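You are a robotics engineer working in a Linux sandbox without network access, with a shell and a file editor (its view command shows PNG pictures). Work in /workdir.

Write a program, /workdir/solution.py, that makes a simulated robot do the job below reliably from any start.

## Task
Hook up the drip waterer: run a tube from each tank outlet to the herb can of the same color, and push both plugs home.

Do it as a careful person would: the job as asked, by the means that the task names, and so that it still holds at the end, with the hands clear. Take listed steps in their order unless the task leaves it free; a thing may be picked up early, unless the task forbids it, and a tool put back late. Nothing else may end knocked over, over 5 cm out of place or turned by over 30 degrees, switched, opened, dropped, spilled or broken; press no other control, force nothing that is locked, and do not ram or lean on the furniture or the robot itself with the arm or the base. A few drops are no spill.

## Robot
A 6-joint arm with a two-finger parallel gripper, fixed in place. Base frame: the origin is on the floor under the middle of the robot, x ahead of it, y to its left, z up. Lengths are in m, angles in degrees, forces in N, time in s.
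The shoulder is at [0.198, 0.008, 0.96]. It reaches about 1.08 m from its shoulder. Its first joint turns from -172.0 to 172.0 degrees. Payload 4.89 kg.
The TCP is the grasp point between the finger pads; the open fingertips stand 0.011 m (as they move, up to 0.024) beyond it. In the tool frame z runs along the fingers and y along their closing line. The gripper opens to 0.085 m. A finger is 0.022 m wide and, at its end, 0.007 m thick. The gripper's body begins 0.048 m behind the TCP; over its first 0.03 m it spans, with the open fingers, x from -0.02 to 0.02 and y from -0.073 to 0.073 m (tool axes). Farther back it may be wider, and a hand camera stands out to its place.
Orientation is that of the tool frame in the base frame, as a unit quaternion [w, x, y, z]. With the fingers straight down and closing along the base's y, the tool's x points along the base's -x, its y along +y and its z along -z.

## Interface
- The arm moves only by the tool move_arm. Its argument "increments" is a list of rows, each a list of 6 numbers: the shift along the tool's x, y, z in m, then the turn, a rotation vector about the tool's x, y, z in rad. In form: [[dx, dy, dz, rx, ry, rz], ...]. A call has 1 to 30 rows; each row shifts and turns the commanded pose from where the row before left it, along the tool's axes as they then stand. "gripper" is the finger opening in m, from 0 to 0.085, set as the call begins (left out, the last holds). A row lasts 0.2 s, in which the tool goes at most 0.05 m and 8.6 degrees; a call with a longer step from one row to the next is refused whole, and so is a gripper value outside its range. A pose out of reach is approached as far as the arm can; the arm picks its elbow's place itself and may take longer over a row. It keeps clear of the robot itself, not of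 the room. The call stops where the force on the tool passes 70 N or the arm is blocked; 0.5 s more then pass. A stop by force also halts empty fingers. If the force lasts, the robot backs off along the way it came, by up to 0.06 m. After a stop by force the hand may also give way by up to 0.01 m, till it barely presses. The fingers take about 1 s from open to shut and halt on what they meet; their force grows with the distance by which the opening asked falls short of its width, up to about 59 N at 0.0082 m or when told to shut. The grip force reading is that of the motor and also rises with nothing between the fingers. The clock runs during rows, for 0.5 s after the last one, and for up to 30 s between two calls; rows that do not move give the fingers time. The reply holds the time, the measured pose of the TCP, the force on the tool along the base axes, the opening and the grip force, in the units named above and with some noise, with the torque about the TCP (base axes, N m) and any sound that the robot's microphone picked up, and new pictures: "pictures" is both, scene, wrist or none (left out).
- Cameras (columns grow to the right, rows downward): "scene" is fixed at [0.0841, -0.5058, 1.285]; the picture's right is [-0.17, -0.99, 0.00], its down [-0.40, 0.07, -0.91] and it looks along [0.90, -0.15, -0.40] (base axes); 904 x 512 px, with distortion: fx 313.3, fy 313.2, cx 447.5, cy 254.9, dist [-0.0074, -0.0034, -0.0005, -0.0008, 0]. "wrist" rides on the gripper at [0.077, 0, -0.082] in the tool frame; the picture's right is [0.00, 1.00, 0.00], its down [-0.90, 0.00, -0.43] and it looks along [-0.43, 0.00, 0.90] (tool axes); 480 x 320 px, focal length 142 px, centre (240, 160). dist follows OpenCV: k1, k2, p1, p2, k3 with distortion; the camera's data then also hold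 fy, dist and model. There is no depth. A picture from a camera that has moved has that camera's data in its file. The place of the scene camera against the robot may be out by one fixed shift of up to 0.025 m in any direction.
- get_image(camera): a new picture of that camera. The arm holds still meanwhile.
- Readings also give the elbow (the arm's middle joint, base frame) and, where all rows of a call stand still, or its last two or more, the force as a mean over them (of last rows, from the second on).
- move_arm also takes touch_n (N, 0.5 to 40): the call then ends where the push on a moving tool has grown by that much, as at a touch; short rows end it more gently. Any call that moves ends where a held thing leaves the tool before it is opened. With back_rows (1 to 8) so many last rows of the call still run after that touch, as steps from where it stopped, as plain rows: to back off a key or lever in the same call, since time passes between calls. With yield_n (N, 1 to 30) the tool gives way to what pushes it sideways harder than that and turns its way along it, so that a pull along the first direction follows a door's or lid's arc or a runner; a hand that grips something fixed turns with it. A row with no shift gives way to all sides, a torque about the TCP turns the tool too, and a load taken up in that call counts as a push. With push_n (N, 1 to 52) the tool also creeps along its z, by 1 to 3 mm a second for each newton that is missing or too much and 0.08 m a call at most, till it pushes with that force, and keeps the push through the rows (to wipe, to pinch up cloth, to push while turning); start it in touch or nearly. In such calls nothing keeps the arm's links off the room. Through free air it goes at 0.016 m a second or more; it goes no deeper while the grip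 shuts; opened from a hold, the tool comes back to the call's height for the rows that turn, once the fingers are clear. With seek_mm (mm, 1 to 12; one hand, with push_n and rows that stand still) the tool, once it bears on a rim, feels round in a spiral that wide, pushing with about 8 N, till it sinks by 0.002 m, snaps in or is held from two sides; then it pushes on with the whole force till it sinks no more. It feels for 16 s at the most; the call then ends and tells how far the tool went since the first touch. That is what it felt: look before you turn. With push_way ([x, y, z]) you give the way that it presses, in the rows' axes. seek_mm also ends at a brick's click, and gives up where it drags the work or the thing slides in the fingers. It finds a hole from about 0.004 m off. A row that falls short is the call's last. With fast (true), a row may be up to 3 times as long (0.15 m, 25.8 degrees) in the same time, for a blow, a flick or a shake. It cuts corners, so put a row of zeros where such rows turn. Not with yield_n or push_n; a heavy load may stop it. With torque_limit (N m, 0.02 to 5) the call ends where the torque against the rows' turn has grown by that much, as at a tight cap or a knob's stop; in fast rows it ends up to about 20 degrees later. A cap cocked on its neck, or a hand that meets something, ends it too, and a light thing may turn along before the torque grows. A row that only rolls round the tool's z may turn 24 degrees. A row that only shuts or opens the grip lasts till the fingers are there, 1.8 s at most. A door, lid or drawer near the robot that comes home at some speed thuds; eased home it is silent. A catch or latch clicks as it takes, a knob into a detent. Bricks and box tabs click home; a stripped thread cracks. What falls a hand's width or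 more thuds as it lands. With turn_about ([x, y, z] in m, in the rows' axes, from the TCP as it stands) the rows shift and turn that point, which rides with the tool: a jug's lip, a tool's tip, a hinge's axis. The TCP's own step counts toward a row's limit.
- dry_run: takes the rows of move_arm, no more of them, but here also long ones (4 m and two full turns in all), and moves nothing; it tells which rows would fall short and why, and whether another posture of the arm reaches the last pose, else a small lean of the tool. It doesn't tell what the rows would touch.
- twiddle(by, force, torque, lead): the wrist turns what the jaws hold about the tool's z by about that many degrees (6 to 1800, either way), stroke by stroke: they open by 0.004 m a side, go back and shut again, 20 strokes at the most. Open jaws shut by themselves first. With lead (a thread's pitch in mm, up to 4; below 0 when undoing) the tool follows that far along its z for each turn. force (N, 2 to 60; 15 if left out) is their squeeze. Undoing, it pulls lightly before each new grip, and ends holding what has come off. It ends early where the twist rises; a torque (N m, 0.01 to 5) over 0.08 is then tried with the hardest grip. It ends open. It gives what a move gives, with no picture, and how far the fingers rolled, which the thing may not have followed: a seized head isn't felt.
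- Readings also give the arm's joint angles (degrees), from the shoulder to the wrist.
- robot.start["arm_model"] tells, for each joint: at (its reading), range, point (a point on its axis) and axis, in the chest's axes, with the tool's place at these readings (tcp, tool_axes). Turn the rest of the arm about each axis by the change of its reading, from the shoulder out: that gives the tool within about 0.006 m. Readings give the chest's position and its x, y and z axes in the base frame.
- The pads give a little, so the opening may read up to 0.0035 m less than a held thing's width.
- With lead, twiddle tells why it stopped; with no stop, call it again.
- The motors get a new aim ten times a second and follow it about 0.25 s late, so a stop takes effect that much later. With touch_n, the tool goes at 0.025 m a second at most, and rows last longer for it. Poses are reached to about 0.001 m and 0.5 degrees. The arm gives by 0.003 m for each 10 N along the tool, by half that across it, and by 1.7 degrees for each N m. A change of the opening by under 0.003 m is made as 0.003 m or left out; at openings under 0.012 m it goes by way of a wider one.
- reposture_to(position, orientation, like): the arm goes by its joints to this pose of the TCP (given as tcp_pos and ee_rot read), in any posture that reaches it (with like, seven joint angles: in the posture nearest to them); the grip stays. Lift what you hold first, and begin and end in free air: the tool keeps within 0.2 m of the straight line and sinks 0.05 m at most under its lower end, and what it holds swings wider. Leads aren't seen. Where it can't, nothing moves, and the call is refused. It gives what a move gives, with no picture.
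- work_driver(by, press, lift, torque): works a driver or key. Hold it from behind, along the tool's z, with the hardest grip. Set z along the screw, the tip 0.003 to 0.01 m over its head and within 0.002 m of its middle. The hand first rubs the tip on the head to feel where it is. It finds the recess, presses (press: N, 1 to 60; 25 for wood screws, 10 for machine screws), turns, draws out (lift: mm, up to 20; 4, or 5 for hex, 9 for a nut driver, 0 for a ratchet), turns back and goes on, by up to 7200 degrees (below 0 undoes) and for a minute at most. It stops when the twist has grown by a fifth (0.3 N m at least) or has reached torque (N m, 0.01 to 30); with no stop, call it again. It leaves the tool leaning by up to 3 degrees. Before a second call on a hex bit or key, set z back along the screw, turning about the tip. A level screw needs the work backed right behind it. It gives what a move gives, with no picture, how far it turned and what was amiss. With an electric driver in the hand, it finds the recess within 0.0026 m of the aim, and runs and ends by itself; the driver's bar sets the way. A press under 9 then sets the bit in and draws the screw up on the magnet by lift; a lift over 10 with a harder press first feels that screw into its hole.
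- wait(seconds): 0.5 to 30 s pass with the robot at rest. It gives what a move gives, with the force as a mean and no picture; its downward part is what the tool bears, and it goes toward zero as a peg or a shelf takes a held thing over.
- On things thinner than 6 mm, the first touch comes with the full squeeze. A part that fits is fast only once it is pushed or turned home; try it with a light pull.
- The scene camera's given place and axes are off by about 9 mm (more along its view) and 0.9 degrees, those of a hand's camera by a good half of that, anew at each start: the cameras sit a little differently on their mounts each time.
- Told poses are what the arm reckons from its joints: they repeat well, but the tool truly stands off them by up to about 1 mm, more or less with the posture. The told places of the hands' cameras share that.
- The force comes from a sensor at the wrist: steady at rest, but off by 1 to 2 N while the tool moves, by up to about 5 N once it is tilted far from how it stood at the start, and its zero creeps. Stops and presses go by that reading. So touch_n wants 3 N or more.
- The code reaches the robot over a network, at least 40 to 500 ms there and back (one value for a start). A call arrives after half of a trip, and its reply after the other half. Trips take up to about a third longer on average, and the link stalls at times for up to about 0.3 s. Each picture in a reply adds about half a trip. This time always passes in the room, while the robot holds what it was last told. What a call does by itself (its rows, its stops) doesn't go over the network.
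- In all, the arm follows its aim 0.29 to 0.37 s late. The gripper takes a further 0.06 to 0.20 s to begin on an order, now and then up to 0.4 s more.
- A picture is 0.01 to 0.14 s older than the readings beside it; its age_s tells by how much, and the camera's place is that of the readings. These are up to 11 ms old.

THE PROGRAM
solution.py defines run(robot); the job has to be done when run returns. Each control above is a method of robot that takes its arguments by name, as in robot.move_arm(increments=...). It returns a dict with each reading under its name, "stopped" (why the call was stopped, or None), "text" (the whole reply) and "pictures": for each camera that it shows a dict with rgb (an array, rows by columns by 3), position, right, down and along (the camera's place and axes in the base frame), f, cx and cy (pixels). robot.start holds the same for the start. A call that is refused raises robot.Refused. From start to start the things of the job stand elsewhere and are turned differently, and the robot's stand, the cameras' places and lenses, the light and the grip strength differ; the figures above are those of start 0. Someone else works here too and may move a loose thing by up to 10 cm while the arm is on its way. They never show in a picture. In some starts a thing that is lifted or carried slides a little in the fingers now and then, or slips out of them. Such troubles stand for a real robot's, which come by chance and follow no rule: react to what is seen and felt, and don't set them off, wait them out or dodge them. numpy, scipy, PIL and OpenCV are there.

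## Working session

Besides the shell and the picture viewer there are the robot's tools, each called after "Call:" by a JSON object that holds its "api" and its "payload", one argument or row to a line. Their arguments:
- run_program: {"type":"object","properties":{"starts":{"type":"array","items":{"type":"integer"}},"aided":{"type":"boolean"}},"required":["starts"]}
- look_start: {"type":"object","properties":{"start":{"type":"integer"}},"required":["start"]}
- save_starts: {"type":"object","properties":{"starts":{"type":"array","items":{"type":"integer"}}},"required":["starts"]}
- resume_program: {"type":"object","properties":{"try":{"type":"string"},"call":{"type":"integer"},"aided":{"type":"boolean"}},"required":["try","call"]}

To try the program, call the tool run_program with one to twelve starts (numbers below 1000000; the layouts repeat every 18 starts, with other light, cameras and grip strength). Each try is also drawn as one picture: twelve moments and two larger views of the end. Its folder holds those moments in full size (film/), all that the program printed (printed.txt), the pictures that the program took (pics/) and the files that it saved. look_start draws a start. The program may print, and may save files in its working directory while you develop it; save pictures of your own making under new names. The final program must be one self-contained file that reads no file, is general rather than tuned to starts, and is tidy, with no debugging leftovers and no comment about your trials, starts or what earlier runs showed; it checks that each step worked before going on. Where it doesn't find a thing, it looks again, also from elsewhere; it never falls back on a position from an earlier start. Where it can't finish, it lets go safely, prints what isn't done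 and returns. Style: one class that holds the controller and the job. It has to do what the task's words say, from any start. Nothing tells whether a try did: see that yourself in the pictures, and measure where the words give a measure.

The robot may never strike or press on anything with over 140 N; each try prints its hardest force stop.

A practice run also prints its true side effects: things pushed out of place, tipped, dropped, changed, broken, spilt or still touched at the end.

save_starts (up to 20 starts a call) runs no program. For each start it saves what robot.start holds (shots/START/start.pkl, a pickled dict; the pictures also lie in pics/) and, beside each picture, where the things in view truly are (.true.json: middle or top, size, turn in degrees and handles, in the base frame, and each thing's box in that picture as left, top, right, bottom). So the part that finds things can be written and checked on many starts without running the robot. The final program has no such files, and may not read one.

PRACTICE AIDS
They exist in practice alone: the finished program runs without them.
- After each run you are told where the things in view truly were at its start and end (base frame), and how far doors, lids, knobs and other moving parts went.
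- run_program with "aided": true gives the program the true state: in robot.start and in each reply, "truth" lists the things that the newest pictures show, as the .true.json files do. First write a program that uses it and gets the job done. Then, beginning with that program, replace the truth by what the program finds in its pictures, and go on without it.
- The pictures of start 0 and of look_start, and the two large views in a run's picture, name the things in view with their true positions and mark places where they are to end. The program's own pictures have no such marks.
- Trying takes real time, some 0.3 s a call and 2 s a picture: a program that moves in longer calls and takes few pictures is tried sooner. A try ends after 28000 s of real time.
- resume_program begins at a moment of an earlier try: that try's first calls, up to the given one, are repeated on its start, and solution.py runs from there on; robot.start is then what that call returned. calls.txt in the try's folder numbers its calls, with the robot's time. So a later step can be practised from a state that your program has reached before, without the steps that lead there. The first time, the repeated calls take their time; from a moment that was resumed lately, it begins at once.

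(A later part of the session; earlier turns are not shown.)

```bash
cd /workdir && cat dev/parts/30_survey.py dev/parts/40_table.py
```

```text
    # Finding the waterer

    @staticmethod
    def teal(rgb):
        hue, sat, val = cv2.split(cv2.cvtColor(np.float32(rgb) / 255, cv2.COLOR_RGB2HSV))
        return (hue > 155) & (hue < 192) & (sat > 0.25) & (val > 0.2)

    def teal_spots(self, view, height):
        count, _, stats, middles = cv2.connectedComponentsWithStats(np.uint8(self.teal(view.rgb)))
        spots = self.on_level(view, middles[1:], height)
        pos, _ = self.camera(view)
        area = stats[1:, cv2.CC_STAT_AREA] * np.sum((spots - pos) ** 2, 1) / view.f ** 2
        keep = (stats[1:, cv2.CC_STAT_AREA] >= 4) & (area > 5e-5) & (area < 4e-3) & (np.hypot(*spots[:, :2].T) < 1.2)
        return spots[keep]

    @staticmethod
    def densest(spots, reach=0.33):
        near = np.linalg.norm(spots[:, None] - spots[None], axis=2) < reach
        middle = spots[near[np.argmax(near.sum(1))]].mean(0)
        return spots[np.linalg.norm(spots - middle, axis=1) < reach + 0.05]

    def plug_level(self, views, middle):
        xs = np.arange(-0.4, 0.4, 0.004)
        grid = np.stack([*np.meshgrid(xs + middle[0], xs + middle[1]), np.zeros((len(xs),) * 2)], -1)
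        masks = [np.float32(self.teal(v.rgb)) for v in views]
        levels = np.arange(middle[2] - 0.15, middle[2] + 0.15, 0.002)
        scores = []
        for level in levels:
            a, b = (self.sample(v, grid + level * UP, m) for v, m in zip(views, masks))
            scores.append((a * b).sum() / np.sqrt((a * a).sum() * (b * b).sum() + 1e-9))
        return levels[np.argmax(scores)], max(scores)

    def ring_candidates(self, view, middle, yaw, height):
        side, depth = np.meshgrid(np.arange(-0.42, 0.42, 0.002), np.arange(-0.08, 0.24, 0.002))
        grid = middle * [1, 1, 0] + height * UP + depth[..., None] * self.heading(yaw) + side[..., None] * self.heading(yaw + np.pi / 2)
        best = np.zeros(side.shape, np.float32)
        for facing in yaw + rad(np.array([-24, -8, 8, 24])):
            left = self.heading(facing + np.pi / 2)
            def circle(radius, count):
                return np.stack([self.sample(view, grid + radius * (np.cos(a) * left + np.sin(a) * UP))
                                 for a in np.arange(count) * 2 * np.pi / count])
            paint = circle(0.011, 10)
            face = np.concatenate([circle(0.0175, 10), circle(0.0045, 4)])
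            contrast = np.linalg.norm(paint.mean(0) - face.mean(0), axis=-1)
            spread = np.sqrt(paint.var(0).sum(-1) + face.var(0).sum(-1))
            best = np.maximum(best, contrast / (spread + 8))
        peaks = (best == ndimage.maximum_filter(best, 11)) & (best > 0.45)
        order = np.argsort(-best[peaks])[:40]
        return grid[peaks][order], best[peaks][order]

    def fit_row(self, points, weights, yaw):
        best = (0, None, None, 0)
        steps = np.arange(SOCKETS) - SOCKETS // 2
        for a in points:
            for b in points:
                apart = np.linalg.norm(b - a)
                n = round(apart / PITCH)
                facing = np.arctan2(*(b - a)[1::-1]) + np.pi / 2
                if not 2 <= n < SOCKETS or abs(apart / n - PITCH) > 0.004 or abs(self.wrap(facing - yaw)) > rad(50):
                    continue
                for first in range(SOCKETS - n):
                    row = a + (steps - steps[first])[:, None] * (b - a) / n
                    miss = np.linalg.norm(row[:, None] - points[None], axis=2)
                    hit = miss.min(1) < 0.007
                    score = np.minimum(weights[miss.argmin(1)], 1.0)[hit].sum()
                    if score > best[0]:
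                        best = (score, row.mean(0), facing, hit.sum())
        return best

    def find_ring(self, view, guess, reach):
        cell = 0.0005
        half = int(0.0185 / cell)
        ticks = np.arange(-half - int(reach / cell), half + int(reach / cell) + 1) * cell
        right = self.heading(self.frame[3] - np.pi / 2)
        grid = guess + ticks[None, :, None] * right + ticks[:, None, None] * UP
        patch = self.sample(view, grid)
        radius = np.hypot(*np.mgrid[-half:half + 1, -half:half + 1]) * cell
        window = np.float32((radius < half * cell) & (radius > RING_HOLE + 0.001))
        window /= window.sum()
        ring = np.clip((RING_OUTER - radius) / 0.0015 + 0.5, 0, 1) * np.clip((radius - RING_INNER) / 0.0015 + 0.5, 0, 1)
        ring -= (ring * window).sum()
        ring /= np.sqrt((ring ** 2 * window).sum())
        def slide(image, kernel):
            return cv2.filter2D(image, -1, np.float32(kernel))[half:-half, half:-half]
        match = (slide(patch, ring * window) ** 2).sum(-1)
        variance = (slide(patch ** 2, window) - slide(patch, window) ** 2).sum(-1)
        score = match / (variance + 20)
        i, j = np.unravel_index(np.argmax(score), score.shape)
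        if min(i, j) == 0 or max(i, j) == len(score) - 1:
            return None
        def vertex(a, b, c):
            return 0.5 * (a - c) / (a - 2 * b + c)
        offset = np.array([vertex(*score[i, j - 1:j + 2]), vertex(*score[i - 1:i + 2, j])]) * cell
        place = grid[i + half, j + half] + offset[0] * right + offset[1] * UP
        cut = patch[i:i + 2 * half + 1, j:j + 2 * half + 1]
        return Rec(place=place, pixel=self.project(view, place), score=float(score[i, j]),
                   paint=np.median(cut[(radius > 0.009) & (radius < 0.013)], 0), face=np.median(cut[(radius > 0.016) & (window > 0)], 0))

    def rings_in(self, view, reach):
        found = {}
        size = np.array(view.rgb.shape[1::-1])
        for index, guess in enumerate(self.sockets()):
            pixel = self.project(view, guess)
            if np.all(pixel > 12) and np.all(pixel < size - 12):
                ring = self.find_ring(view, guess, reach)
                if ring and ring.score > 0.55:
                    found[index] = ring
        return found

    def adjust(self, views, reach):
        seen = [self.rings_in(view, reach) for view in views]
        model = np.array([PITCH, TANK_SETBACK, TANK_RISE])
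        def misses(x):
            places = self.sockets(x[6:])
            return np.concatenate([(self.project(view, places[list(rings)], x[:6]) - [r.pixel for r in rings.values()]).ravel()
                                   for view, rings in zip(views, seen) if rings])
        def cost(x):
            return np.r_[misses(x) / 0.3, x[:3] / 0.006, x[3:6] / 0.012, (x[10:] - model) / [0.001, 0.004, 0.004]]
        fit = least_squares(cost, np.r_[self.mount, self.frame], loss="soft_l1", x_scale=0.001)
        self.mount, self.frame = fit.x[:6], fit.x[6:]
        return seen, misses(fit.x)

    def survey(self):
        start = self.robot.start
        spots = np.concatenate([self.teal_spots(self.view_of(start, name), 0.75) for name in ("scene", "wrist")])
        middle = self.densest(spots).mean(0)
        yaw = np.arctan2(middle[1], middle[0])
        height = 1.1
        views = [self.look_from((middle + side * self.heading(yaw + np.pi / 2)) * [1, 1, 0] + height * UP, self.leaning(yaw, 0))
                 for side in (0.08, -0.08)]
        level, agreement = self.plug_level(views, middle)
        self.table = level - PLUG_RADIUS
        spots = self.densest(np.concatenate([self.teal_spots(v, level) for v in views]))
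        middle = spots.mean(0)
        across = np.linalg.svd((spots - middle)[:, :2])[2][1]
        across = across * np.sign(across @ middle[:2])
        yaw = np.arctan2(across[1], across[0])
        view = self.look_from(middle - 0.06 * self.heading(yaw) + 0.21 * UP, self.leaning(yaw, rad(30)))
        points, weights = self.ring_candidates(view, middle, yaw, self.table + RAIL_HEIGHT)
        score, centre, facing, hits = self.fit_row(points, weights, yaw)
        self.say("row", score, centre, np.degrees(facing), hits)
        self.frame = np.r_[centre, facing, PITCH, TANK_SETBACK, TANK_RISE]
        views = [view]
        for ahead, right, up, turn, tilt in [(-0.10, 0.0, 0.154, 0, 30), (-0.07, -0.14, 0.124, -25, 20), (-0.03, -0.13, 0.204, 15, 0),
                                             (-0.01, -0.10, 0.194, -10, 35), (-0.01, 0.10, 0.194, 10, 35),
                                             (-0.03, 0.13, 0.204, -15, 0), (-0.07, 0.14, 0.124, 25, 20), (-0.05, 0.0, 0.094, 0, 5)]:
            views.append(self.look_from(self.spot(ahead, right, up), self.leaning(facing + rad(turn), rad(tilt))))
        for reach in (0.012, 0.006, 0.003):
            seen, misses = self.adjust(views, reach)
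        self.say("adjust", [len(s) for s in seen], np.sqrt(np.mean(misses ** 2)), self.mount * 1e3, self.frame)
        self.table = self.frame[2] - RAIL_HEIGHT
        self.match_colours(seen)
        self.pose = np.array([AISLE, 0, 0.15, 0, rad(4), 0])
        self.move(*self.tool_at(self.pose))

    def match_colours(self, seen):
        """Pairs each can with the tank outlet whose ring is painted most like its own."""
        paint = np.array([np.median([np.log((rings[i].paint + 10) / (rings[i].face + 10)) for rings in seen if i in rings], 0)
                          for i in range(2 * SOCKETS)])
        cans, outlets = (row - row.mean(0) for row in (paint[:SOCKETS], paint[SOCKETS:]))
        unlike = np.sum((cans[:, None] / cans.std() - outlets[None] / outlets.std()) ** 2, -1)
        self.outlet_of = {int(can): SOCKETS + int(outlet) for can, outlet in zip(*linear_sum_assignment(unlike))}
        self.say("colours", self.outlet_of, np.sort(unlike, 1)[:, :2].T)

    # Reading the table top

    def develop(self, view):
        """Adds to a view how teal each pixel is, how much it looks like a thin dark line, and where that can be told."""
        ahead, right = np.meshgrid(np.arange(-0.26, -0.02, 0.01), np.arange(-0.36, 0.37, 0.01))
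        seen = self.sample(view, self.spot(ahead, right, 0)).reshape(-1, 3)
        seen = seen[seen.min(1) > max(0.6 * np.percentile(seen.min(1), 98), 20)]
        white = np.median(seen, 0) if len(seen) > 20 else np.percentile(view.rgb, 85, axis=(0, 1))
        rgb = view.rgb / np.float32(white)
        red, green, blue = np.moveaxis(cv2.GaussianBlur(rgb, (0, 0), 0.5), -1, 0)
        chroma = np.minimum(green, blue) - red - 1.2 * np.abs(green - blue)
        view.teal = np.float32(np.clip(chroma / (0.26 * np.maximum(green, 0.55)) - 0.15, 0, 1))
        shade = rgb.max(-1)
        hand = np.uint8(shade < 0.42)
        hand[:len(hand) // 2 + 10] = 0
        _, labels = cv2.connectedComponents(cv2.morphologyEx(hand, cv2.MORPH_OPEN, np.ones((7, 7), np.uint8)))
        hidden = np.isin(labels, labels[-1][labels[-1] > 0])
        view.open = cv2.erode(np.float32(~hidden), np.ones((5, 5), np.uint8))
        flat = cv2.GaussianBlur(self.lay_flat(view, shade, 0.0), (0, 0), 1.0)
        flat = cv2.morphologyEx(flat, cv2.MORPH_CLOSE, np.ones((13, 13), np.uint8))
        ground = cv2.warpPerspective(flat, self.map_to_picture(view, 0.0), shade.shape[::-1])
        view.lit = view.open * np.float32(ground > 0.42)
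        view.dark = np.float32(np.clip((ground - shade) / np.maximum(0.75 * ground - 0.15, 0.25), 0, 1)) * view.lit
        return view

    @staticmethod
    def map_grid():
        return np.meshgrid(*(np.arange(low, high, CELL) for low, high in zip(MAP_FROM, MAP_TO)), indexing="ij")

    @staticmethod
    def read(layer, places):
        """A map's values at places (ahead, right), or those of a stack of maps at (ahead, right, up)."""
        places = np.asarray(places)
        index = (places.reshape(-1, layer.ndim) - np.r_[MAP_FROM, LEVELS[0]][:layer.ndim]) / [CELL, CELL, LEVEL_STEP][:layer.ndim]
        return ndimage.map_coordinates(layer, index.T, order=1, mode="nearest").reshape(places.shape[:-1])

    def map_to_picture(self, view, up):
        pos, axes = self.camera(view)
        lens = np.array([[view.f, 0, view.centre[0]], [0, view.f, view.centre[1]], [0, 0, 1]])
        return lens @ axes.T @ np.column_stack([*(CELL * self.waterer_axes().T[1::-1]), self.spot(*MAP_FROM, up) - pos])

    def lay_flat(self, view, image, up):
        """A view's image as a map of the level that lies this far over the table."""
        size = tuple(np.int32(np.ceil((MAP_TO - MAP_FROM) / CELL))[::-1])
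        return cv2.warpPerspective(image, self.map_to_picture(view, up), size, flags=cv2.INTER_LINEAR | cv2.WARP_INVERSE_MAP)

    def weigh(self, views):
        """Adds to each view how sharply it shows each cell of the map, or that the waterer hides it."""
        grid = np.stack([*self.map_grid(), np.full_like(self.map_grid()[0], PLUG_RADIUS)], -1)
        beside = np.abs(grid[..., RIGHT]) > RAIL_HALF
        for view in views:
            eye = self.local(self.camera(view)[0])
            view.sharp = np.float32((0.25 * eye[HEIGHT] / np.sum((grid - eye) ** 2, -1)) ** 3)
            for box in BODY:
                spans = (np.array(box)[:, None] - eye) / (grid[beside] - eye)
                enters, leaves = spans.min(0).max(-1), spans.max(0).min(-1)
                view.sharp[beside] *= (enters > leaves) | (enters > 1) | (leaves < 0)

    def blend(self, views, image, mask, up, unseen=0.0):
        """What the views agree on for one level: their images laid flat, each counting as much as it is sharp."""
        total, weight = 1e-4 * unseen, 1e-4
        for view in views:
            share = view.sharp * (self.lay_flat(view, mask(view), up) > 0.99)
            total, weight = total + share * self.lay_flat(view, image(view), up), weight + share
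        return total / weight

    def find_plugs(self, views):
        """The plugs that lie about: a teal body with a dark tip before it and a black tube behind it."""
        ahead, right = self.map_grid()
        on_table = ((ahead < -0.006) | (np.abs(right) > RAIL_HALF + 0.005)) & (np.abs(right) < 0.46)
        seated = (ahead > -0.025) & np.any([np.abs(right - self.seat(s)[RIGHT]) < 0.015 for s in self.filled if s < SOCKETS], 0)
        turns = rad(np.arange(0, 360, 6))
        along, across = self.unit(turns), self.unit(turns + np.pi / 2)
        centres, fits = [], []
        for up in PLUG_RADIUS + np.array([0, 0.005, 0.011, 0.018])[:1 if len(views) == 1 else 4]:
            teal = self.blend(views, lambda view: view.teal, lambda view: view.open, up)
            dark = self.blend(views, lambda view: view.dark, lambda view: view.open, up)
            core = (cv2.blur(teal, (5, 5)) > 0.6) & on_table & ~(seated & (up > 0.015))
            places = np.stack([ahead[core], right[core]], -1)

            def mean(layer, lengthwise, sideways):
                return np.mean([self.read(layer, places[:, None] + u * along + v * across)
                                for u in lengthwise for v in sideways], 0)

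            centres.append(np.c_[places, np.full(len(places), up)])
            fits.append(mean(teal, (-0.009, -0.003, 0.003, 0.009), (-0.005, 0, 0.005))
                        + 0.35 * mean(dark, (-0.016, -0.019), (-0.002, 0.002)) + 0.3 * mean(dark, (-0.024, -0.029, -0.034, -0.039), (0,))
                        + 0.15 * mean(dark, (0.018,), (0,)) - 0.1 * mean(dark, (0.028, 0.033), (0,))
< truncated lines 253-259 >
... k = np.unravel_index(np.argmax(fit), fit.shape)
            near = (np.linalg.norm(centres - centres[i], axis=1) < 0.006) & (ups == ups[i])
            share = np.where(near[:, None] & (along @ along[k] > 0.95), np.maximum(fit - fit[i, k] + 0.08, 0), 0)
            way = share.sum(0) @ along
            plugs.append(Rec(at=share.sum(1) @ centres / share.sum(), turn=np.arctan2(way[1], way[0]), up=ups[i], fit=fit[i, k]))
            eye = np.average([self.local(self.camera(view)[0]) for view in views], 0,
                             [self.read(view.sharp, centres[i]) for view in views])
            slant = (ups - ups[i])[:, None] * (centres[i] - eye[:2]) / eye[2]
            for reach in (-0.005, 0, 0.005):
                offset = (centres + slant)[:, None] + reach * along - centres[i]
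                fit[np.hypot(np.maximum(np.abs(offset @ along[k]) - 0.006, 0), offset @ across[k]) < 0.0115] = 0
        return plugs

    def follow(self, chart, plug):
        """Follows the tube from a plug to a little past its middle, in all likely ways at once.

        Gives, for each step, the states (ahead, right, up, heading, length, cost) and the state before each.
        """
        bends, climbs = (x.ravel() for x in np.meshgrid(rad(np.array([0, -5, 5, -11, 11, -18, 18, -27, 27])), [0, -0.002, 0.002]))
        tail = plug.at - PLUG_HALF * self.unit(plug.turn)
        state = np.array([[*(tail + side * self.unit(plug.turn + np.pi / 2)), plug.up + lift, plug.turn + np.pi, 0,
                           (side / 0.003) ** 2 + (lift / 0.005) ** 2]
                          for side in (-0.002, 0, 0.002) for lift in (-0.004, -0.002, 0, 0.002, 0.004, 0.008)])
        history = [(state, np.zeros(len(state), int))]
        for n in range(1, int((TUBE_LENGTH / 2 + 0.04) / STRIDE)):
            parent = np.repeat(np.arange(len(state)), len(bends))
            bend, climb = np.tile(bends, len(state)), np.tile(climbs, len(state))
            state = state[parent]
            state[:, 3] += bend
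            state[:, :2] += STRIDE * self.unit(state[:, 3])
            state[:, 2] += climb
            state[:, 4] += np.hypot(STRIDE, climb)
            supple = rad(14 + 16 * np.exp(-((state[:, 4] - TUBE_LENGTH / 2) / 0.035) ** 2))
            state[:, 5] += (self.read(chart, state[:, :3]) * min(n / 4, 1) + (bend / supple) ** 2 + 100 * np.abs(climb)
                            + 10 * (state[:, 2] < 0.001))
            order = np.argsort(state[:, 5])[:6000]
            cells = np.round(state[order, :3] / [CELL, CELL, 0.004]) @ [1e9, 1e6, 1e3] + np.round(state[order, 3] / rad(8)) % 360
            keep = order[np.sort(np.unique(cells, return_index=True)[1])[:700]]
            state = state[keep]
            history.append((state, parent[keep]))
        return history

    def trace_tubes(self, chart, plugs):
        """For any two plugs that may share a tube, how unlikely that is and its course; for each plug, its tube's start."""
        histories = [self.follow(chart, plug) for plug in plugs]
        half = round(TUBE_LENGTH / 2 / STRIDE)

        def meeting_point(state, side):
            return np.c_[state[:, :3] / 0.004, side * self.unit(state[:, 3]) / rad(25),
                         side * (state[:, 4] - TUBE_LENGTH / 2) / 0.012, np.sqrt(state[:, 5]) * (side > 0)]

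        def course(history, n, i):
            places = []
            for state, parents in history[n::-1]:
                places.append(state[i, :3])
                i = parents[i]
            return np.array(places)

        routes = {}
        for i, history in enumerate(histories):
            names = [(n, k) for n in range(half - 10, len(history)) for k in range(len(history[n][0]))]
            tree = cKDTree(meeting_point(np.concatenate([state for state, _ in history[half - 10:]]), 1))
            for j, other in enumerate(histories):
                state = other[half - 1][0]
                apart, found = tree.query(meeting_point(state, -1), distance_upper_bound=np.sqrt(2 * ALONE))
                k = np.argmin(apart ** 2 + state[:, 5])
                cost = apart[k] ** 2 + state[k, 5]
                if i != j and cost < routes.get((i, j), (2 * ALONE,))[0]:
                    way = np.concatenate([course(history, *names[found[k]])[::-1], course(other, half - 1, k)[1:]])
                    routes[i, j], routes[j, i] = (cost, way), (cost, way[::-1])
        stubs = [course(history, half - 10, 0)[::-1] for history in histories]
        return {pair: route for pair, route in routes.items() if pair[0] < pair[1]}, stubs

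    @staticmethod
    def pair_up(count, routes):
        """The likely ways to pair the plugs, best first, as (cost, pairs). No two tubes can share a stretch."""
        def shared(one, other):
            return max(np.sum(cdist(one * [1, 1, 0.6], other * [1, 1, 0.6]).min(1) < 0.0025) - 4, 0) * 0.8

        clash = {(p, q): shared(routes[p][1], routes[q][1]) for p in routes for q in routes if p[0] < q[0]}
        ways = [(0.0, [], tuple(range(count)))]
        least = [min([ALONE] + [cost / 2 for pair, (cost, _) in routes.items() if i in pair]) for i in range(count)]
        for first in range(count):
            grown = [way for way in ways if first not in way[2]]
            for cost, pairs, left in ways:
                if first in left:
                    grown.append((cost + ALONE, pairs, left[1:]))
                    grown += [(cost + routes[first, other][0] + sum(clash[pair, (first, other)] for pair in pairs),
                               pairs + [(first, other)], tuple(k for k in left[1:] if k != other))
                              for other in left if (first, other) in routes]
            ways = sorted(grown, key=lambda way: way[0] + sum(least[k] for k in way[2]))[:400]
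        return [way[:2] for way in ways]

    def measure_heights(self, views, course):
        """Sets a course's heights to those at which the views agree best on the dark line."""
        way = np.gradient(ndimage.gaussian_filter1d(course[:, :2], 1.5, axis=0, mode="nearest"), axis=0)
        normal = np.c_[self.unit(np.arctan2(way[:, 1], way[:, 0]) + np.pi / 2), np.zeros(len(way))]
        lifts, sides = np.arange(-0.006, 0.0061, 0.0005), np.arange(-0.007, 0.0071, 0.001)
        sight = course - self.local(np.mean([self.camera(view)[0] for view in views], 0))
        sight[:, 1] = 0
        points = (course[:, None, None] + lifts[:, None, None] * (sight / sight[:, 2:])[:, None, None]
                  + sides[:, None] * normal[:, None, None])
        world = self.spot(*np.moveaxis(points.reshape(len(course), -1, 3), -1, 0))
        darks = np.array([self.sample(view, world, view.dark) for view in views])
        weights = np.array([self.read(view.sharp, course[:, :2])[:, None] * self.sample(view, world, view.lit).min(1)[:, None]
                            for view in views]) + 1e-9
        mean = (weights * darks).sum(0) / weights.sum(0)
        misfit = (weights * (darks - mean) ** 2).sum(0).reshape(points.shape[:-1]).sum(-1)
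        misfit = ndimage.gaussian_filter1d(misfit, 2.0, axis=0, mode="nearest") + 2e-3 * (lifts / 0.003) ** 2
        return course + lifts[np.argmin(misfit, 1)][:, None] * sight / sight[:, 2:]

    @staticmethod
    def crossings(one, other):
        """By how much one tube lies higher than the other, at each place where they cross."""
        apart = cdist(one.line[:, :2], other.line[:, :2])
        zones, count = ndimage.label(apart < 0.006)

        def height(tube, middle, gaps):
            near = slice(max(middle - 9, 0), middle + 10)
            return np.average(tube.line[near, 2], weights=(gaps[near] > 0.006) + 0.05)

        rises = []
        for zone in range(1, count + 1):
            i, j = np.int32(ndimage.center_of_mass(zones == zone))
            heights = height(one, i, apart.min(1)), height(other, j, apart.min(0))
            if apart[zones == zone].min() < 0.003 and max(heights) > 0.004:
                rises.append(heights[0] - heights[1])
        return rises

    def same_place(self, plug, other):
        return np.linalg.norm(plug.at - other.at) < 0.005 and abs(self.wrap(plug.turn - other.turn)) < rad(10)

    def read_table(self, views, can):
        """The loose plugs and their tubes. The plug in the given can's socket, if any, takes part too."""
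        self.weigh(views)
        loose = self.find_plugs(views)
        seated = [] if can is None else [Rec(at=self.seat(can)[:2], turn=0.0, up=RAIL_HEIGHT)]
        plugs = seated + loose
        chart = np.stack([self.blend(views, lambda view: np.minimum(2.5 * (1 - view.dark) ** 2, 2.5 - 2 * view.teal),
                                     lambda view: view.lit, up, unseen=0.7) for up in LEVELS], -1)
        routes, stubs = self.trace_tubes(chart, plugs)
        for (i, j), (cost, course) in routes.items():
            if seated and i == 0:
                cost += sum(odds for other, odds in self.strangers if self.same_place(other, plugs[j]))
            else:
                cost += 25 * max(np.linalg.norm(plugs[i].at - plugs[j].at) - 0.05, 0)
            routes[i, j] = cost, course
        ways = self.pair_up(len(plugs), routes)
        total, pairs = ways[0]
        for i, plug in enumerate(plugs):
            plug.partner, plug.course, plug.doubt = None, stubs[i], 1.0
            plug.odds = [(other, min([cost - total for cost, way in ways if (min(i, j), max(i, j)) in way] + [25]))
                         for j, other in enumerate(plugs) if j != i]
        tubes = []
        for i, j in pairs:
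            doubt = max([np.exp((total - cost) / 6) for cost, way in ways if (i, j) not in way] + [0])
            course = self.measure_heights(views, routes[i, j][1])
            for one, other, way in ((i, j, course), (j, i, course[::-1])):
                plugs[one].partner, plugs[one].course, plugs[one].doubt = plugs[other], way, doubt
                plugs[one].cost = routes[i, j][0]
            tubes.append(Rec(ends=[plugs[i], plugs[j]]))
        tubes += [Rec(ends=[plug]) for plug in plugs if plug.partner is None]
        for tube in tubes:
            axes = [[[*(end.at + u * self.unit(end.turn)), end.up] for u in np.arange(0.02, -0.02, -STRIDE)] for end in tube.ends]
            tube.line = np.concatenate([axes[0], tube.ends[0].course] + [axis[::-1] for axis in axes[1:]])
            for end in tube.ends:
                end.tube = tube
        for tube in tubes:
            rises = [(other, rise) for other in tubes if other is not tube for rise in self.crossings(tube, other)]
            tube.lies_under = [other for other, rise in rises if rise < 0.0015]
        dark = self.blend(views, lambda view: view.dark, lambda view: view.lit, TUBE_RADIUS + 0.001)
        scene = Rec(loose=loose, seated=(seated or [None])[0], tubes=tubes, dark=dark, views=views)
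        self.show(scene)
        return scene

    def sweep(self, stops):
        """Pictures of the table from these stops (ahead, right, up, tilt), beginning on the hand's side."""
        self.to_aisle(0.15)
        views = []
        for ahead, right, up, tilt in stops[::1 if self.pose[RIGHT] < 0 else -1]:
            pose = self.within_reach(np.array([ahead, right, up, 0, rad(tilt), 0]))
            if pose[AHEAD] < AISLE + 0.02 or abs(pose[RIGHT]) > RAIL_HALF + 0.085:
                way = [self.changed(end, ahead=AISLE) for end in (self.pose, pose) if end[AHEAD] > AISLE + 0.02]
                reply = self.travel(*way, pose, step=0.04, rest=2, gripper=0.016, pictures="wrist")
                views.append(self.develop(self.view_after(reply)))
        self.to_aisle()
        return views

    def look_over_table(self, can=None):
        """Reads the table top; where a plug or its partner is missing, it looks again from elsewhere."""
        stops = [(-0.14, -0.29, 0.15, 8), (-0.18, -0.145, 0.15, 2), (-0.14, 0, 0.15, 8), (-0.18, 0.145, 0.15, 2),
                 (-0.14, 0.29, 0.15, 8)]
        flanks = [[(0.06, side * 0.335, 0.17, 0)] * (side in self.flanks) for side in (-1, 1)]
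        views = self.sweep(flanks[0] + stops + flanks[1])
        scene = self.read_table(views, can)
        if len(scene.loose) < 2 * SOCKETS - len(self.filled) or any(plug.partner is None for plug in scene.loose):
            views += self.sweep([(0.0, -0.36, 0.15, 8), (-0.20, -0.35, 0.13, 0), (-0.15, -0.21, 0.11, 14),
                                 (-0.15, -0.07, 0.11, 14), (-0.15, 0.07, 0.11, 14), (-0.15, 0.21, 0.11, 14),
                                 (-0.20, 0.35, 0.13, 0), (0.0, 0.36, 0.15, 8)])
            scene = self.read_table(views, can)
        self.flanks = {np.sign(plug.at[RIGHT]) for plug in scene.loose if plug.at[AHEAD] > -0.03 and abs(plug.at[RIGHT]) > RAIL_HALF}
        return scene

    def measure_plug(self, view, middle, pitches):
        """Fits the outline of a plug that points ahead and should be at this place.

        Gives how well it fits, its pitch, and how far it is off across the line of sight, with that direction.
        """
        ahead, side = self.waterer_axes().T[:2]
        centre = self.spot(*middle)
        eye, _ = self.camera(view)
        distance = np.linalg.norm(centre - eye)
        sight = (centre - eye) / distance
        across = np.cross(side, sight) / np.linalg.norm(np.cross(side, sight))
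        side_on = np.cross(sight, across)
        cell = 0.0004
        patch = self.sample(view, centre + np.arange(-75, 76)[:, None, None] * cell * across
                            + np.arange(-45, 46)[None, :, None] * cell * side_on)
        grey = np.median((patch / np.maximum(patch.mean(-1, keepdims=True), 1))[:, np.r_[:20, -20:0]].reshape(-1, 3), 0)
        red, green, blue = np.moveaxis(patch[:, 22:-22] / np.float32(np.clip(grey, 0.85, 1.15)), -1, 0)
        chroma = np.minimum(green, blue) - red - 0.7 * np.abs(green - blue)
        teal = np.clip(chroma / max(np.percentile(chroma[:, 12:-12], 80), 10), 0, 1)
        rim = self.unit(np.arange(16) * np.pi / 8)
        fits = []
        for pitch in pitches:
            axis = ahead * np.cos(pitch) + UP * np.sin(pitch)
            outline = np.zeros((101, 39), np.float32)
            for ends, radius, paint in ((PLUG_BODY, PLUG_RADIUS + 0.0002, 1), ((-0.024, PLUG_BODY[0]), 0.004, 0)):
                points = (np.array(ends)[:, None, None] * axis + radius * rim @ [side, np.cross(axis, side)]).reshape(-1, 3)
                flat = np.c_[points @ side_on, points @ across] * (distance / (distance + points @ sight))[:, None]
                cv2.fillConvexPoly(outline, cv2.convexHull(np.int32(np.round((flat / cell + [19, 50]) * 16))), paint, shift=4)
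            match = cv2.matchTemplate(teal, cv2.GaussianBlur(outline, (0, 0), 1.8), cv2.TM_CCOEFF_NORMED).max(1)
            fits.append((match.max(), pitch, (np.argmax(match) - 25) * cell))
        score, pitch, offset = max(fits)
        return Rec(score=score, pitch=pitch, offset=offset, way=across @ self.waterer_axes())
```

```bash
cd /workdir && cat dev/parts/50_plan.py
```

```text
    # Room for the hand

    @staticmethod
    def hand_points(opening):
        """Points on the outside of the hand, in the tool's axes."""
        half = opening / 2
        outline = np.array([(FINGER_REACH, -0.011, 0.011, half + FINGER_THICKNESS), (-0.010, -0.011, 0.011, half + 0.014),
                            (-0.028, -0.018, 0.018, half + 0.032), (-0.060, -0.02, 0.02, 0.066), (-0.068, -0.04, 0.095, 0.05),
                            (-0.100, -0.07, 0.095, 0.045), (-0.140, -0.07, 0.06, 0.045), (-0.240, -0.05, 0.05, 0.05)])
        depths = np.r_[np.arange(FINGER_REACH, -0.07, -0.006), np.arange(-0.07, -0.24, -0.015)]
        front, back, side = (np.interp(-depths, -outline[:, 0], outline[:, k])[:, None, None] for k in (1, 2, 3))
        x = front + (back - front) * np.linspace(0, 1, 4)[:, None]
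        y = side * np.linspace(-1, 1, 5)
        return np.stack(np.broadcast_arrays(x, y, depths[:, None, None]), -1).reshape(-1, 3)

    def clearance(self, pose, opening, apart_from=None):
        """How far the hand stays from the waterer and from the plugs that are home."""
        pos, axes = self.tool_at(pose)
        points = self.local(pos + self.hand_points(opening) @ axes.T)[:, None]
        boxes = BODY + [(self.seat(socket) - [0.03, 0.008, 0.008], self.seat(socket) + [0.01, 0.008, 0.008])
                        for socket in self.filled - {apart_from}]
        low, high = np.moveaxis(np.array(boxes, float), 1, 0)
        return np.linalg.norm(np.maximum(np.maximum(low - points, points - high), 0), axis=-1).min()

    def footprint(self, at, turn, inner, outer, lengthwise):
        across = np.linspace(inner, outer, 5)
        return (at + np.linspace(*lengthwise, 9)[:, None, None] * self.unit(turn)
                + np.r_[-across, across][:, None] * self.unit(turn + np.pi / 2)).reshape(-1, 2)

    def from_plugs(self, points, plugs):
        """How far the nearest of these points is from the skin of these plugs."""
        least = 1.0
        for plug in plugs:
            along, across = (np.abs((points - plug.at) @ self.unit(plug.turn + angle)) for angle in (0, np.pi / 2))
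            for half, radius in ((PLUG_NOSE + 0.001, PLUG_RADIUS), (PLUG_HALF, 0.0035)):
                outside = np.stack([along - half, across - radius])
                least = min(least, (np.linalg.norm(np.maximum(outside, 0), axis=0) + np.minimum(outside.max(0), 0)).min())
        return least

    @staticmethod
    def from_tubes(points, tubes):
        """How far the nearest of these points is from the skin of these tubes, seen from above."""
        return min([cdist(points, tube.line[:, :2]).min() - TUBE_RADIUS for tube in tubes] + [1.0])

    @staticmethod
    def over_table(at, margin):
        return at[AHEAD] > TABLE_FRONT + margin and TABLE_LEFT + margin < at[RIGHT] < TABLE_RIGHT - margin

    def setbacks_at(self, at):
        return sum(np.linalg.norm(at - place) < 0.012 for place in self.setbacks)

    def hooked_up(self):
        return [can for can, outlet in self.outlet_of.items() if {can, outlet} <= self.filled]

    def under_arcs(self, right, other):
        """Whether tubes that are hooked up stand out from the waterer anywhere between these two places."""
        spans = [sorted(self.seat(s)[RIGHT] for s in (can, outlet)) for can, outlet in self.outlet_of.items() if can in self.filled]
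        return any(low - 0.06 < max(right, other) and high + 0.06 > min(right, other) for low, high in spans)

    def among_arcs(self, at):
        """How deep a place lies where tubes that are hooked up may run low enough to get behind a finger."""
        return max([min(at[AHEAD] + 0.085, 0.11 - abs(at[RIGHT] - self.seat(can)[RIGHT])) for can in self.hooked_up()] + [-1.0])

    # Choosing what to take and where to put it

    def pinch_risk(self, scene, plug):
        """The risk that the fingers meet something else as they come down beside a plug, and their best opening."""
        plugs = [other for other in scene.loose if other is not plug]
        tubes = [tube for tube in scene.tubes if tube is not plug.tube]
        options = []
        for opening in (0.030, 0.026, 0.022):
            ground = self.footprint(plug.at, plug.turn, 0.0105, opening / 2 + FINGER_THICKNESS, (-0.017, 0.008))
            options.append(((0.030 - opening) * 60 + max(0.003 - self.from_plugs(ground, plugs), 0) * 700
                            + 1.5 * (self.from_tubes(ground, tubes) < 0.001), opening))
        risk, opening = min(options)
        return (risk + 2.5 * self.setbacks_at(plug.at) + np.clip(400 * self.among_arcs(plug.at), 0, 8)
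                + 3 * (self.from_tubes(plug.at[None], plug.tube.lies_under) < 0.012)), opening

    def socket_pose(self, socket, tilt, spare=0.015):
        """The hand's pose with a plug home in this socket, rolled as little as the arm's reach allows."""
        for roll in rad(np.array([0, -8, 8, -16, 16, -24, 24])):
            pose = np.r_[self.seat(socket), 0, tilt, roll]
            if self.reachable(pose, spare):
                return pose
        return None

    def plan_grip(self, scene, plug, socket):
        """The least risky way to take a plug off the table so that the hand can bring it to the socket."""
        risk, opening = self.pinch_risk(scene, plug)
        risk += 150 * (plug.up - PLUG_RADIUS)
        best = Rec(risk=np.inf)
        for tilt in rad(np.array([18, 12, 24, 30, 35])):
            end = self.socket_pose(socket, tilt)
            for roll in rad(np.array([0, -6, 6])):
                pose = np.r_[plug.at, plug.up, plug.turn, tilt, roll]
                if end is not None and self.reachable(pose) and (room := self.clearance(pose, opening)) > 0.004:
                    cost = risk + abs(tilt - rad(18)) * 3 + abs(roll) * 6 + max(0.012 - room, 0) * 100 + abs(end[ROLL]) * 2
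                    if cost < best.risk:
                        best = Rec(plug=plug, socket=socket, pose=pose, opening=opening, risk=cost)
                    break
        return best

    def plan_starts(self, scene):
        """The ways to begin the next tube, best first. The row of cans fills outward from where it was begun and the
        tubes keep their order from left to right, so that each one's other plug trails where the hand can get at it."""
        done = [socket for socket in self.filled if socket < SOCKETS]
        sockets = [s for s in range(SOCKETS) if s not in done and (not done or s + 1 in done or s - 1 in done)]
        options = []
        for socket in sockets:
            target = self.seat(socket)[RIGHT]
            side = np.sign(socket - np.mean(done)) if done else 0
            for plug in scene.loose:
                other = plug.partner or plug
                lag = other.at[RIGHT] - target
                crowding = min(max(0.085 - (lag * side if done else abs(lag)), 0), max(0.22 - abs(lag), 0))
                rest = [p for p in scene.loose if p.tube is not plug.tube]
                on_left = sum(p.at[RIGHT] < (plug.at[RIGHT] + other.at[RIGHT]) / 2 for p in rest) / 2
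                out_of_order = abs(on_left - sum(s not in done for s in range(socket)))
                passed = sum((p.at[RIGHT] - target) * (p.at[RIGHT] - plug.at[RIGHT]) < 0 for p in rest)
                covered = sum(abs(p.at[RIGHT] - target) < 0.05 and p.at[AHEAD] > -0.06 for p in rest)
                outer_plug = (other.at[RIGHT] - plug.at[RIGHT]) * np.sign(lag) < 0
                cost = (crowding * 40 + out_of_order * 1.2 + passed * 0.6 + covered * 0.8 + abs(plug.at[RIGHT] - target) * 4
                        + plug.doubt + outer_plug * 1.5 + 2 * min(len(plug.tube.lies_under), 2)
                        + (0 if done else (socket - SOCKETS // 2) ** 2 * 0.25))
                options.append((cost, socket, plug))
        starts = []
        for cost, socket, plug in sorted(options, key=lambda option: option[0])[:12]:
            grip = self.plan_grip(scene, plug, socket)
            starts.append(Rec(plug=plug, grip=grip, wish=cost, cost=cost + grip.risk))
        return sorted(starts, key=lambda start: start.cost)

    def plan_hold(self, scene, plug, wish, farthest=TUBE_LENGTH / 2 - 0.022, flips=(False, True)):
        """Where to take a plug's tube: as near the wished distance behind the plug as there is room for the fingers.

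        The hand faces the plug, or away from it when flipped."""
        course = plug.course
        others = [tube for tube in scene.tubes if tube is not plug.tube]
        smooth = ndimage.gaussian_filter1d(course, 1.0, axis=0, mode="nearest")
        best = Rec(risk=np.inf)
        for n in range(3, min(len(course) - 3, int(farthest / STRIDE))):
            at, way = smooth[n, :2], smooth[n - 3] - smooth[n + 3]
            toward = np.arctan2(way[1], way[0])
            up = PLUG_RADIUS - 0.0005 + max(np.median(course[n - 2:n + 3, 2]) - 0.005, 0)
            near = others + [Rec(line=course[np.abs(np.arange(len(course)) - n) > 7])]
            base = (abs(n * STRIDE - wish) * 40 + 40 * (up - PLUG_RADIUS) + 2.5 * self.setbacks_at(at)
                    + np.clip(400 * self.among_arcs(at), 0, 8)
                    + 3 * (1 - self.read(scene.dark, course[n - 1:n + 2, :2]).mean()) * (up < 0.012))
            if base > best.risk or not self.over_table(at, 0.008):
                continue
            for opening in (0.018, 0.012):
                ground = self.footprint(at, toward, 0.0, opening / 2 + FINGER_THICKNESS, (-FINGER_HALF, FINGER_HALF))
                risk = (base + (0.018 - opening) * 100 + max(0.002 - self.from_plugs(ground, scene.loose), 0) * 1000
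                        + min(max(0.002 - self.from_tubes(ground, near), 0) * 900, 4))
                for flipped in flips:
                    turn = self.wrap(toward + np.pi * flipped)
                    pose = np.r_[at + (FINGER_HALF + 0.0045 - PLUG_NOSE) * self.unit(turn), up, turn, 0, 0]
                    cost = risk + 0.1 * abs(turn)
                    if cost < best.risk and self.reachable(pose) and self.clearance(pose, opening) > 0.006:
                        best = Rec(plug=plug, pose=pose, flipped=flipped, at=at, opening=opening, risk=cost,
                                   behind=PLUG_HALF + n * STRIDE)
        return best

    @staticmethod
    def bend_of(plug):
        return plug.course[min(round(TUBE_LENGTH / 2 / STRIDE), len(plug.course) - 1), :2]

    def plan_swing(self, scene, hold, side):
        """How to swing the held leg about the tube's bend, and slide it lengthwise, so that its plug can be taken.

        Of two equal ways, the one toward this side is chosen. The more has been tried in vain, the farther it goes."""
        plug = hold.plug
        bend = self.bend_of(plug)
        leg = plug.at - bend
        way = leg / np.linalg.norm(leg)
        anchored = plug.partner is not None and plug.partner is scene.seated
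        plugs = [other for other in scene.loose if other.tube is not plug.tube]
        tubes = [tube for tube in scene.tubes if tube is not plug.tube]
        options = []
        for angle in rad(np.array([0, -12, 12, -20, 20, -28, 28, -38, 38, -50, 50, -65, 65, -80, 80, -100, 100])):
            for slide in (0,) if anchored else (0, 0.03, -0.03, -0.06, -0.09):
                at = bend + slide * way + np.linalg.norm(leg) * self.unit(np.arctan2(leg[1], leg[0]) + angle)
                turn = self.wrap(plug.turn + angle)
                mates = [Rec(at=plug.partner.at + slide * way, turn=plug.partner.turn)] if plug.partner and not anchored else []
                pose = np.r_[at, PLUG_RADIUS, turn, rad(18), 0]
                ground = self.footprint(at, turn, 0, 0.025, (-0.03, 0.025))
                cost = (abs(angle) * 1.2 + abs(slide) * 12 - 0.4 * side * np.sign(at[RIGHT] - plug.at[RIGHT])
                        + max(0.015 - self.from_plugs(ground, plugs + mates), 0) * 200
                        + max(0.006 - self.from_tubes(ground, tubes), 0) * 200
                        + max(0.025 - self.clearance(pose, 0.03), 0) * 300 + np.clip(self.among_arcs(at) + 0.025, 0, 0.05) * 150
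                        + max(-0.18 - at[AHEAD], 0) * 60 + 20 * (not self.over_table(at, 0.04))
                        + 20 * (not self.reachable(pose, 0.02))
                        + max(min(0.03 + 0.02 * self.in_vain, 0.12) - np.linalg.norm(at - plug.at), 0) * 150)
                if plug.partner:
                    other_leg = plug.partner.at - bend
                    across = np.array([-other_leg[1], other_leg[0]]) / np.linalg.norm(other_leg)
                    before, after = (hold.at - bend) @ across, (at - bend - slide * way) @ across
                    cost += (12 if anchored else 3) * (before * np.sign(after) < -0.005) + max(0.06 - abs(after), 0) * 60
                options.append(Rec(cost=cost, angle=angle, slide=slide * way))
        return min(options, key=lambda option: option.cost)

    def plan_lift(self, scene):
        """How to take, beside its bend, a loose tube that lies on the one being hooked up, or else one on top of that."""
        own = scene.seated.tube
        options = [Rec(risk=np.inf)]
        for indirect, tubes in enumerate((own.lies_under, [top for cover in own.lies_under for top in cover.lies_under])):
            for tube in tubes:
                for plug in tube.ends if tube is not own and len(tube.ends) == 2 else []:
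                    hold = self.plan_hold(scene, plug, TUBE_LENGTH / 2 - 0.038, flips=[False])
                    hold.risk += 1.5 * indirect + 3 * any(top is not own for top in tube.lies_under)
                    options.append(hold)
        return min(options, key=lambda hold: hold.risk)

    def plan_landing(self, scene, hold):
        """Where to lay a tube that is held beside its bend, off the one being hooked up: its plugs' place and heading."""
        tube, own = hold.plug.tube, scene.seated.tube
        tubes = [other for other in scene.tubes if other is not tube and other is not own]
        plugs = [other for other in scene.loose if other.tube is not tube]
        side = np.sign(tube.line[:, RIGHT].mean() - scene.seated.at[RIGHT])
        best = Rec(cost=np.inf)
        for turn in rad(np.array([0, -30, 30, -60, 60, -90, 90])):
            for at in np.mgrid[-0.075:-0.2:-0.035, -0.34:0.39:0.02].reshape(2, -1).T:
                if not self.over_table(at - (TUBE_LENGTH / 2 + 0.01) * self.unit(turn), 0.015):
                    continue
                body, head = self.footprint(at, turn, 0, 0.03, (-0.19, 0.02)), self.footprint(at, turn, 0, 0.04, (-0.02, 0.03))
                cost = (max(0.04 - self.from_tubes(body, [own]), 0) * 200 + abs(turn) * 0.5
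                        + sum(max(0.08 - np.linalg.norm(other.at - at), 0) for other in plugs) * 50
                        + sum((self.from_tubes(head, [other]) < 0.004) + 0.7 * (self.from_tubes(body, [other]) < 0.01) for other in tubes)
                        + np.clip(self.among_arcs(at) + 0.05, 0, 0.05) * 100
                        + abs(at[RIGHT] - scene.seated.at[RIGHT] - side * 0.2) * 4)
                for tilt in rad(np.array([-45, -25])):
                    touch = np.r_[at + (0.115 - hold.behind) * self.unit(turn), 0.26, turn, tilt, 0]
                    if cost + tilt * 3 < best.cost and self.reachable(touch) and self.reachable(np.r_[at, 0, turn, 0, 0]):
                        best = Rec(cost=cost + tilt * 3, at=at, touch=touch)
        return best

    def plan_pull(self, scene, plugs):
        """How to take one of these plugs, or its tube close behind it, whichever way it lies."""
        options = [Rec(risk=np.inf)]
        for plug in plugs:
            hold = self.plan_hold(scene, plug, 0.012, 0.07)
            hold.risk += 2
            options.append(hold)
            risk, opening = self.pinch_risk(scene, plug)
            for flipped in (False, True):
                for tilt in rad(np.array([0, 15])):
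                    pose = np.r_[plug.at, max(plug.up - 0.003, PLUG_RADIUS), self.wrap(plug.turn + np.pi * flipped), tilt, 0]
                    if self.reachable(pose) and (room := self.clearance(pose, opening)) > 0.004:
                        options.append(Rec(plug=plug, pose=pose, flipped=flipped, opening=opening, behind=0.0,
                                           risk=risk + tilt + 0.3 * abs(pose[TURN]) + max(0.012 - room, 0) * 100
                                           + max(plug.at[AHEAD] + 0.12, 0) * 10))
        return min(options, key=lambda option: option.risk)

    def plan_lane(self, tubes):
        """The freest stretch of the aisle, clear of these tubes, as the places (right) where it begins and ends."""
        points = np.concatenate([tube.line[:, RIGHT] for tube in tubes] + [[]])
        free = [self.seat(can)[RIGHT] for can in range(SOCKETS) if can not in self.hooked_up()]
        options = []
        for middle in np.arange(-0.16, 0.21, 0.02):
            for way in (-1, 1):
                begin, end = middle - 0.12 * way, middle + 0.18 * way
                options.append((np.clip((0.23 - np.abs(points - middle)) / 0.08, 0, 1).sum() / 50
                                + min(abs(right - middle + 0.18 * way) for right in free) * 4
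                                + 5 * (not self.reachable(np.array([AISLE, begin, 0.38, 0, 0, 0]), 0.04))
                                + 5 * (not self.reachable(np.array([AISLE, end, 0.05, 0, 0, 0]), 0.04)), begin, end))
        return min(options)[1:]
```

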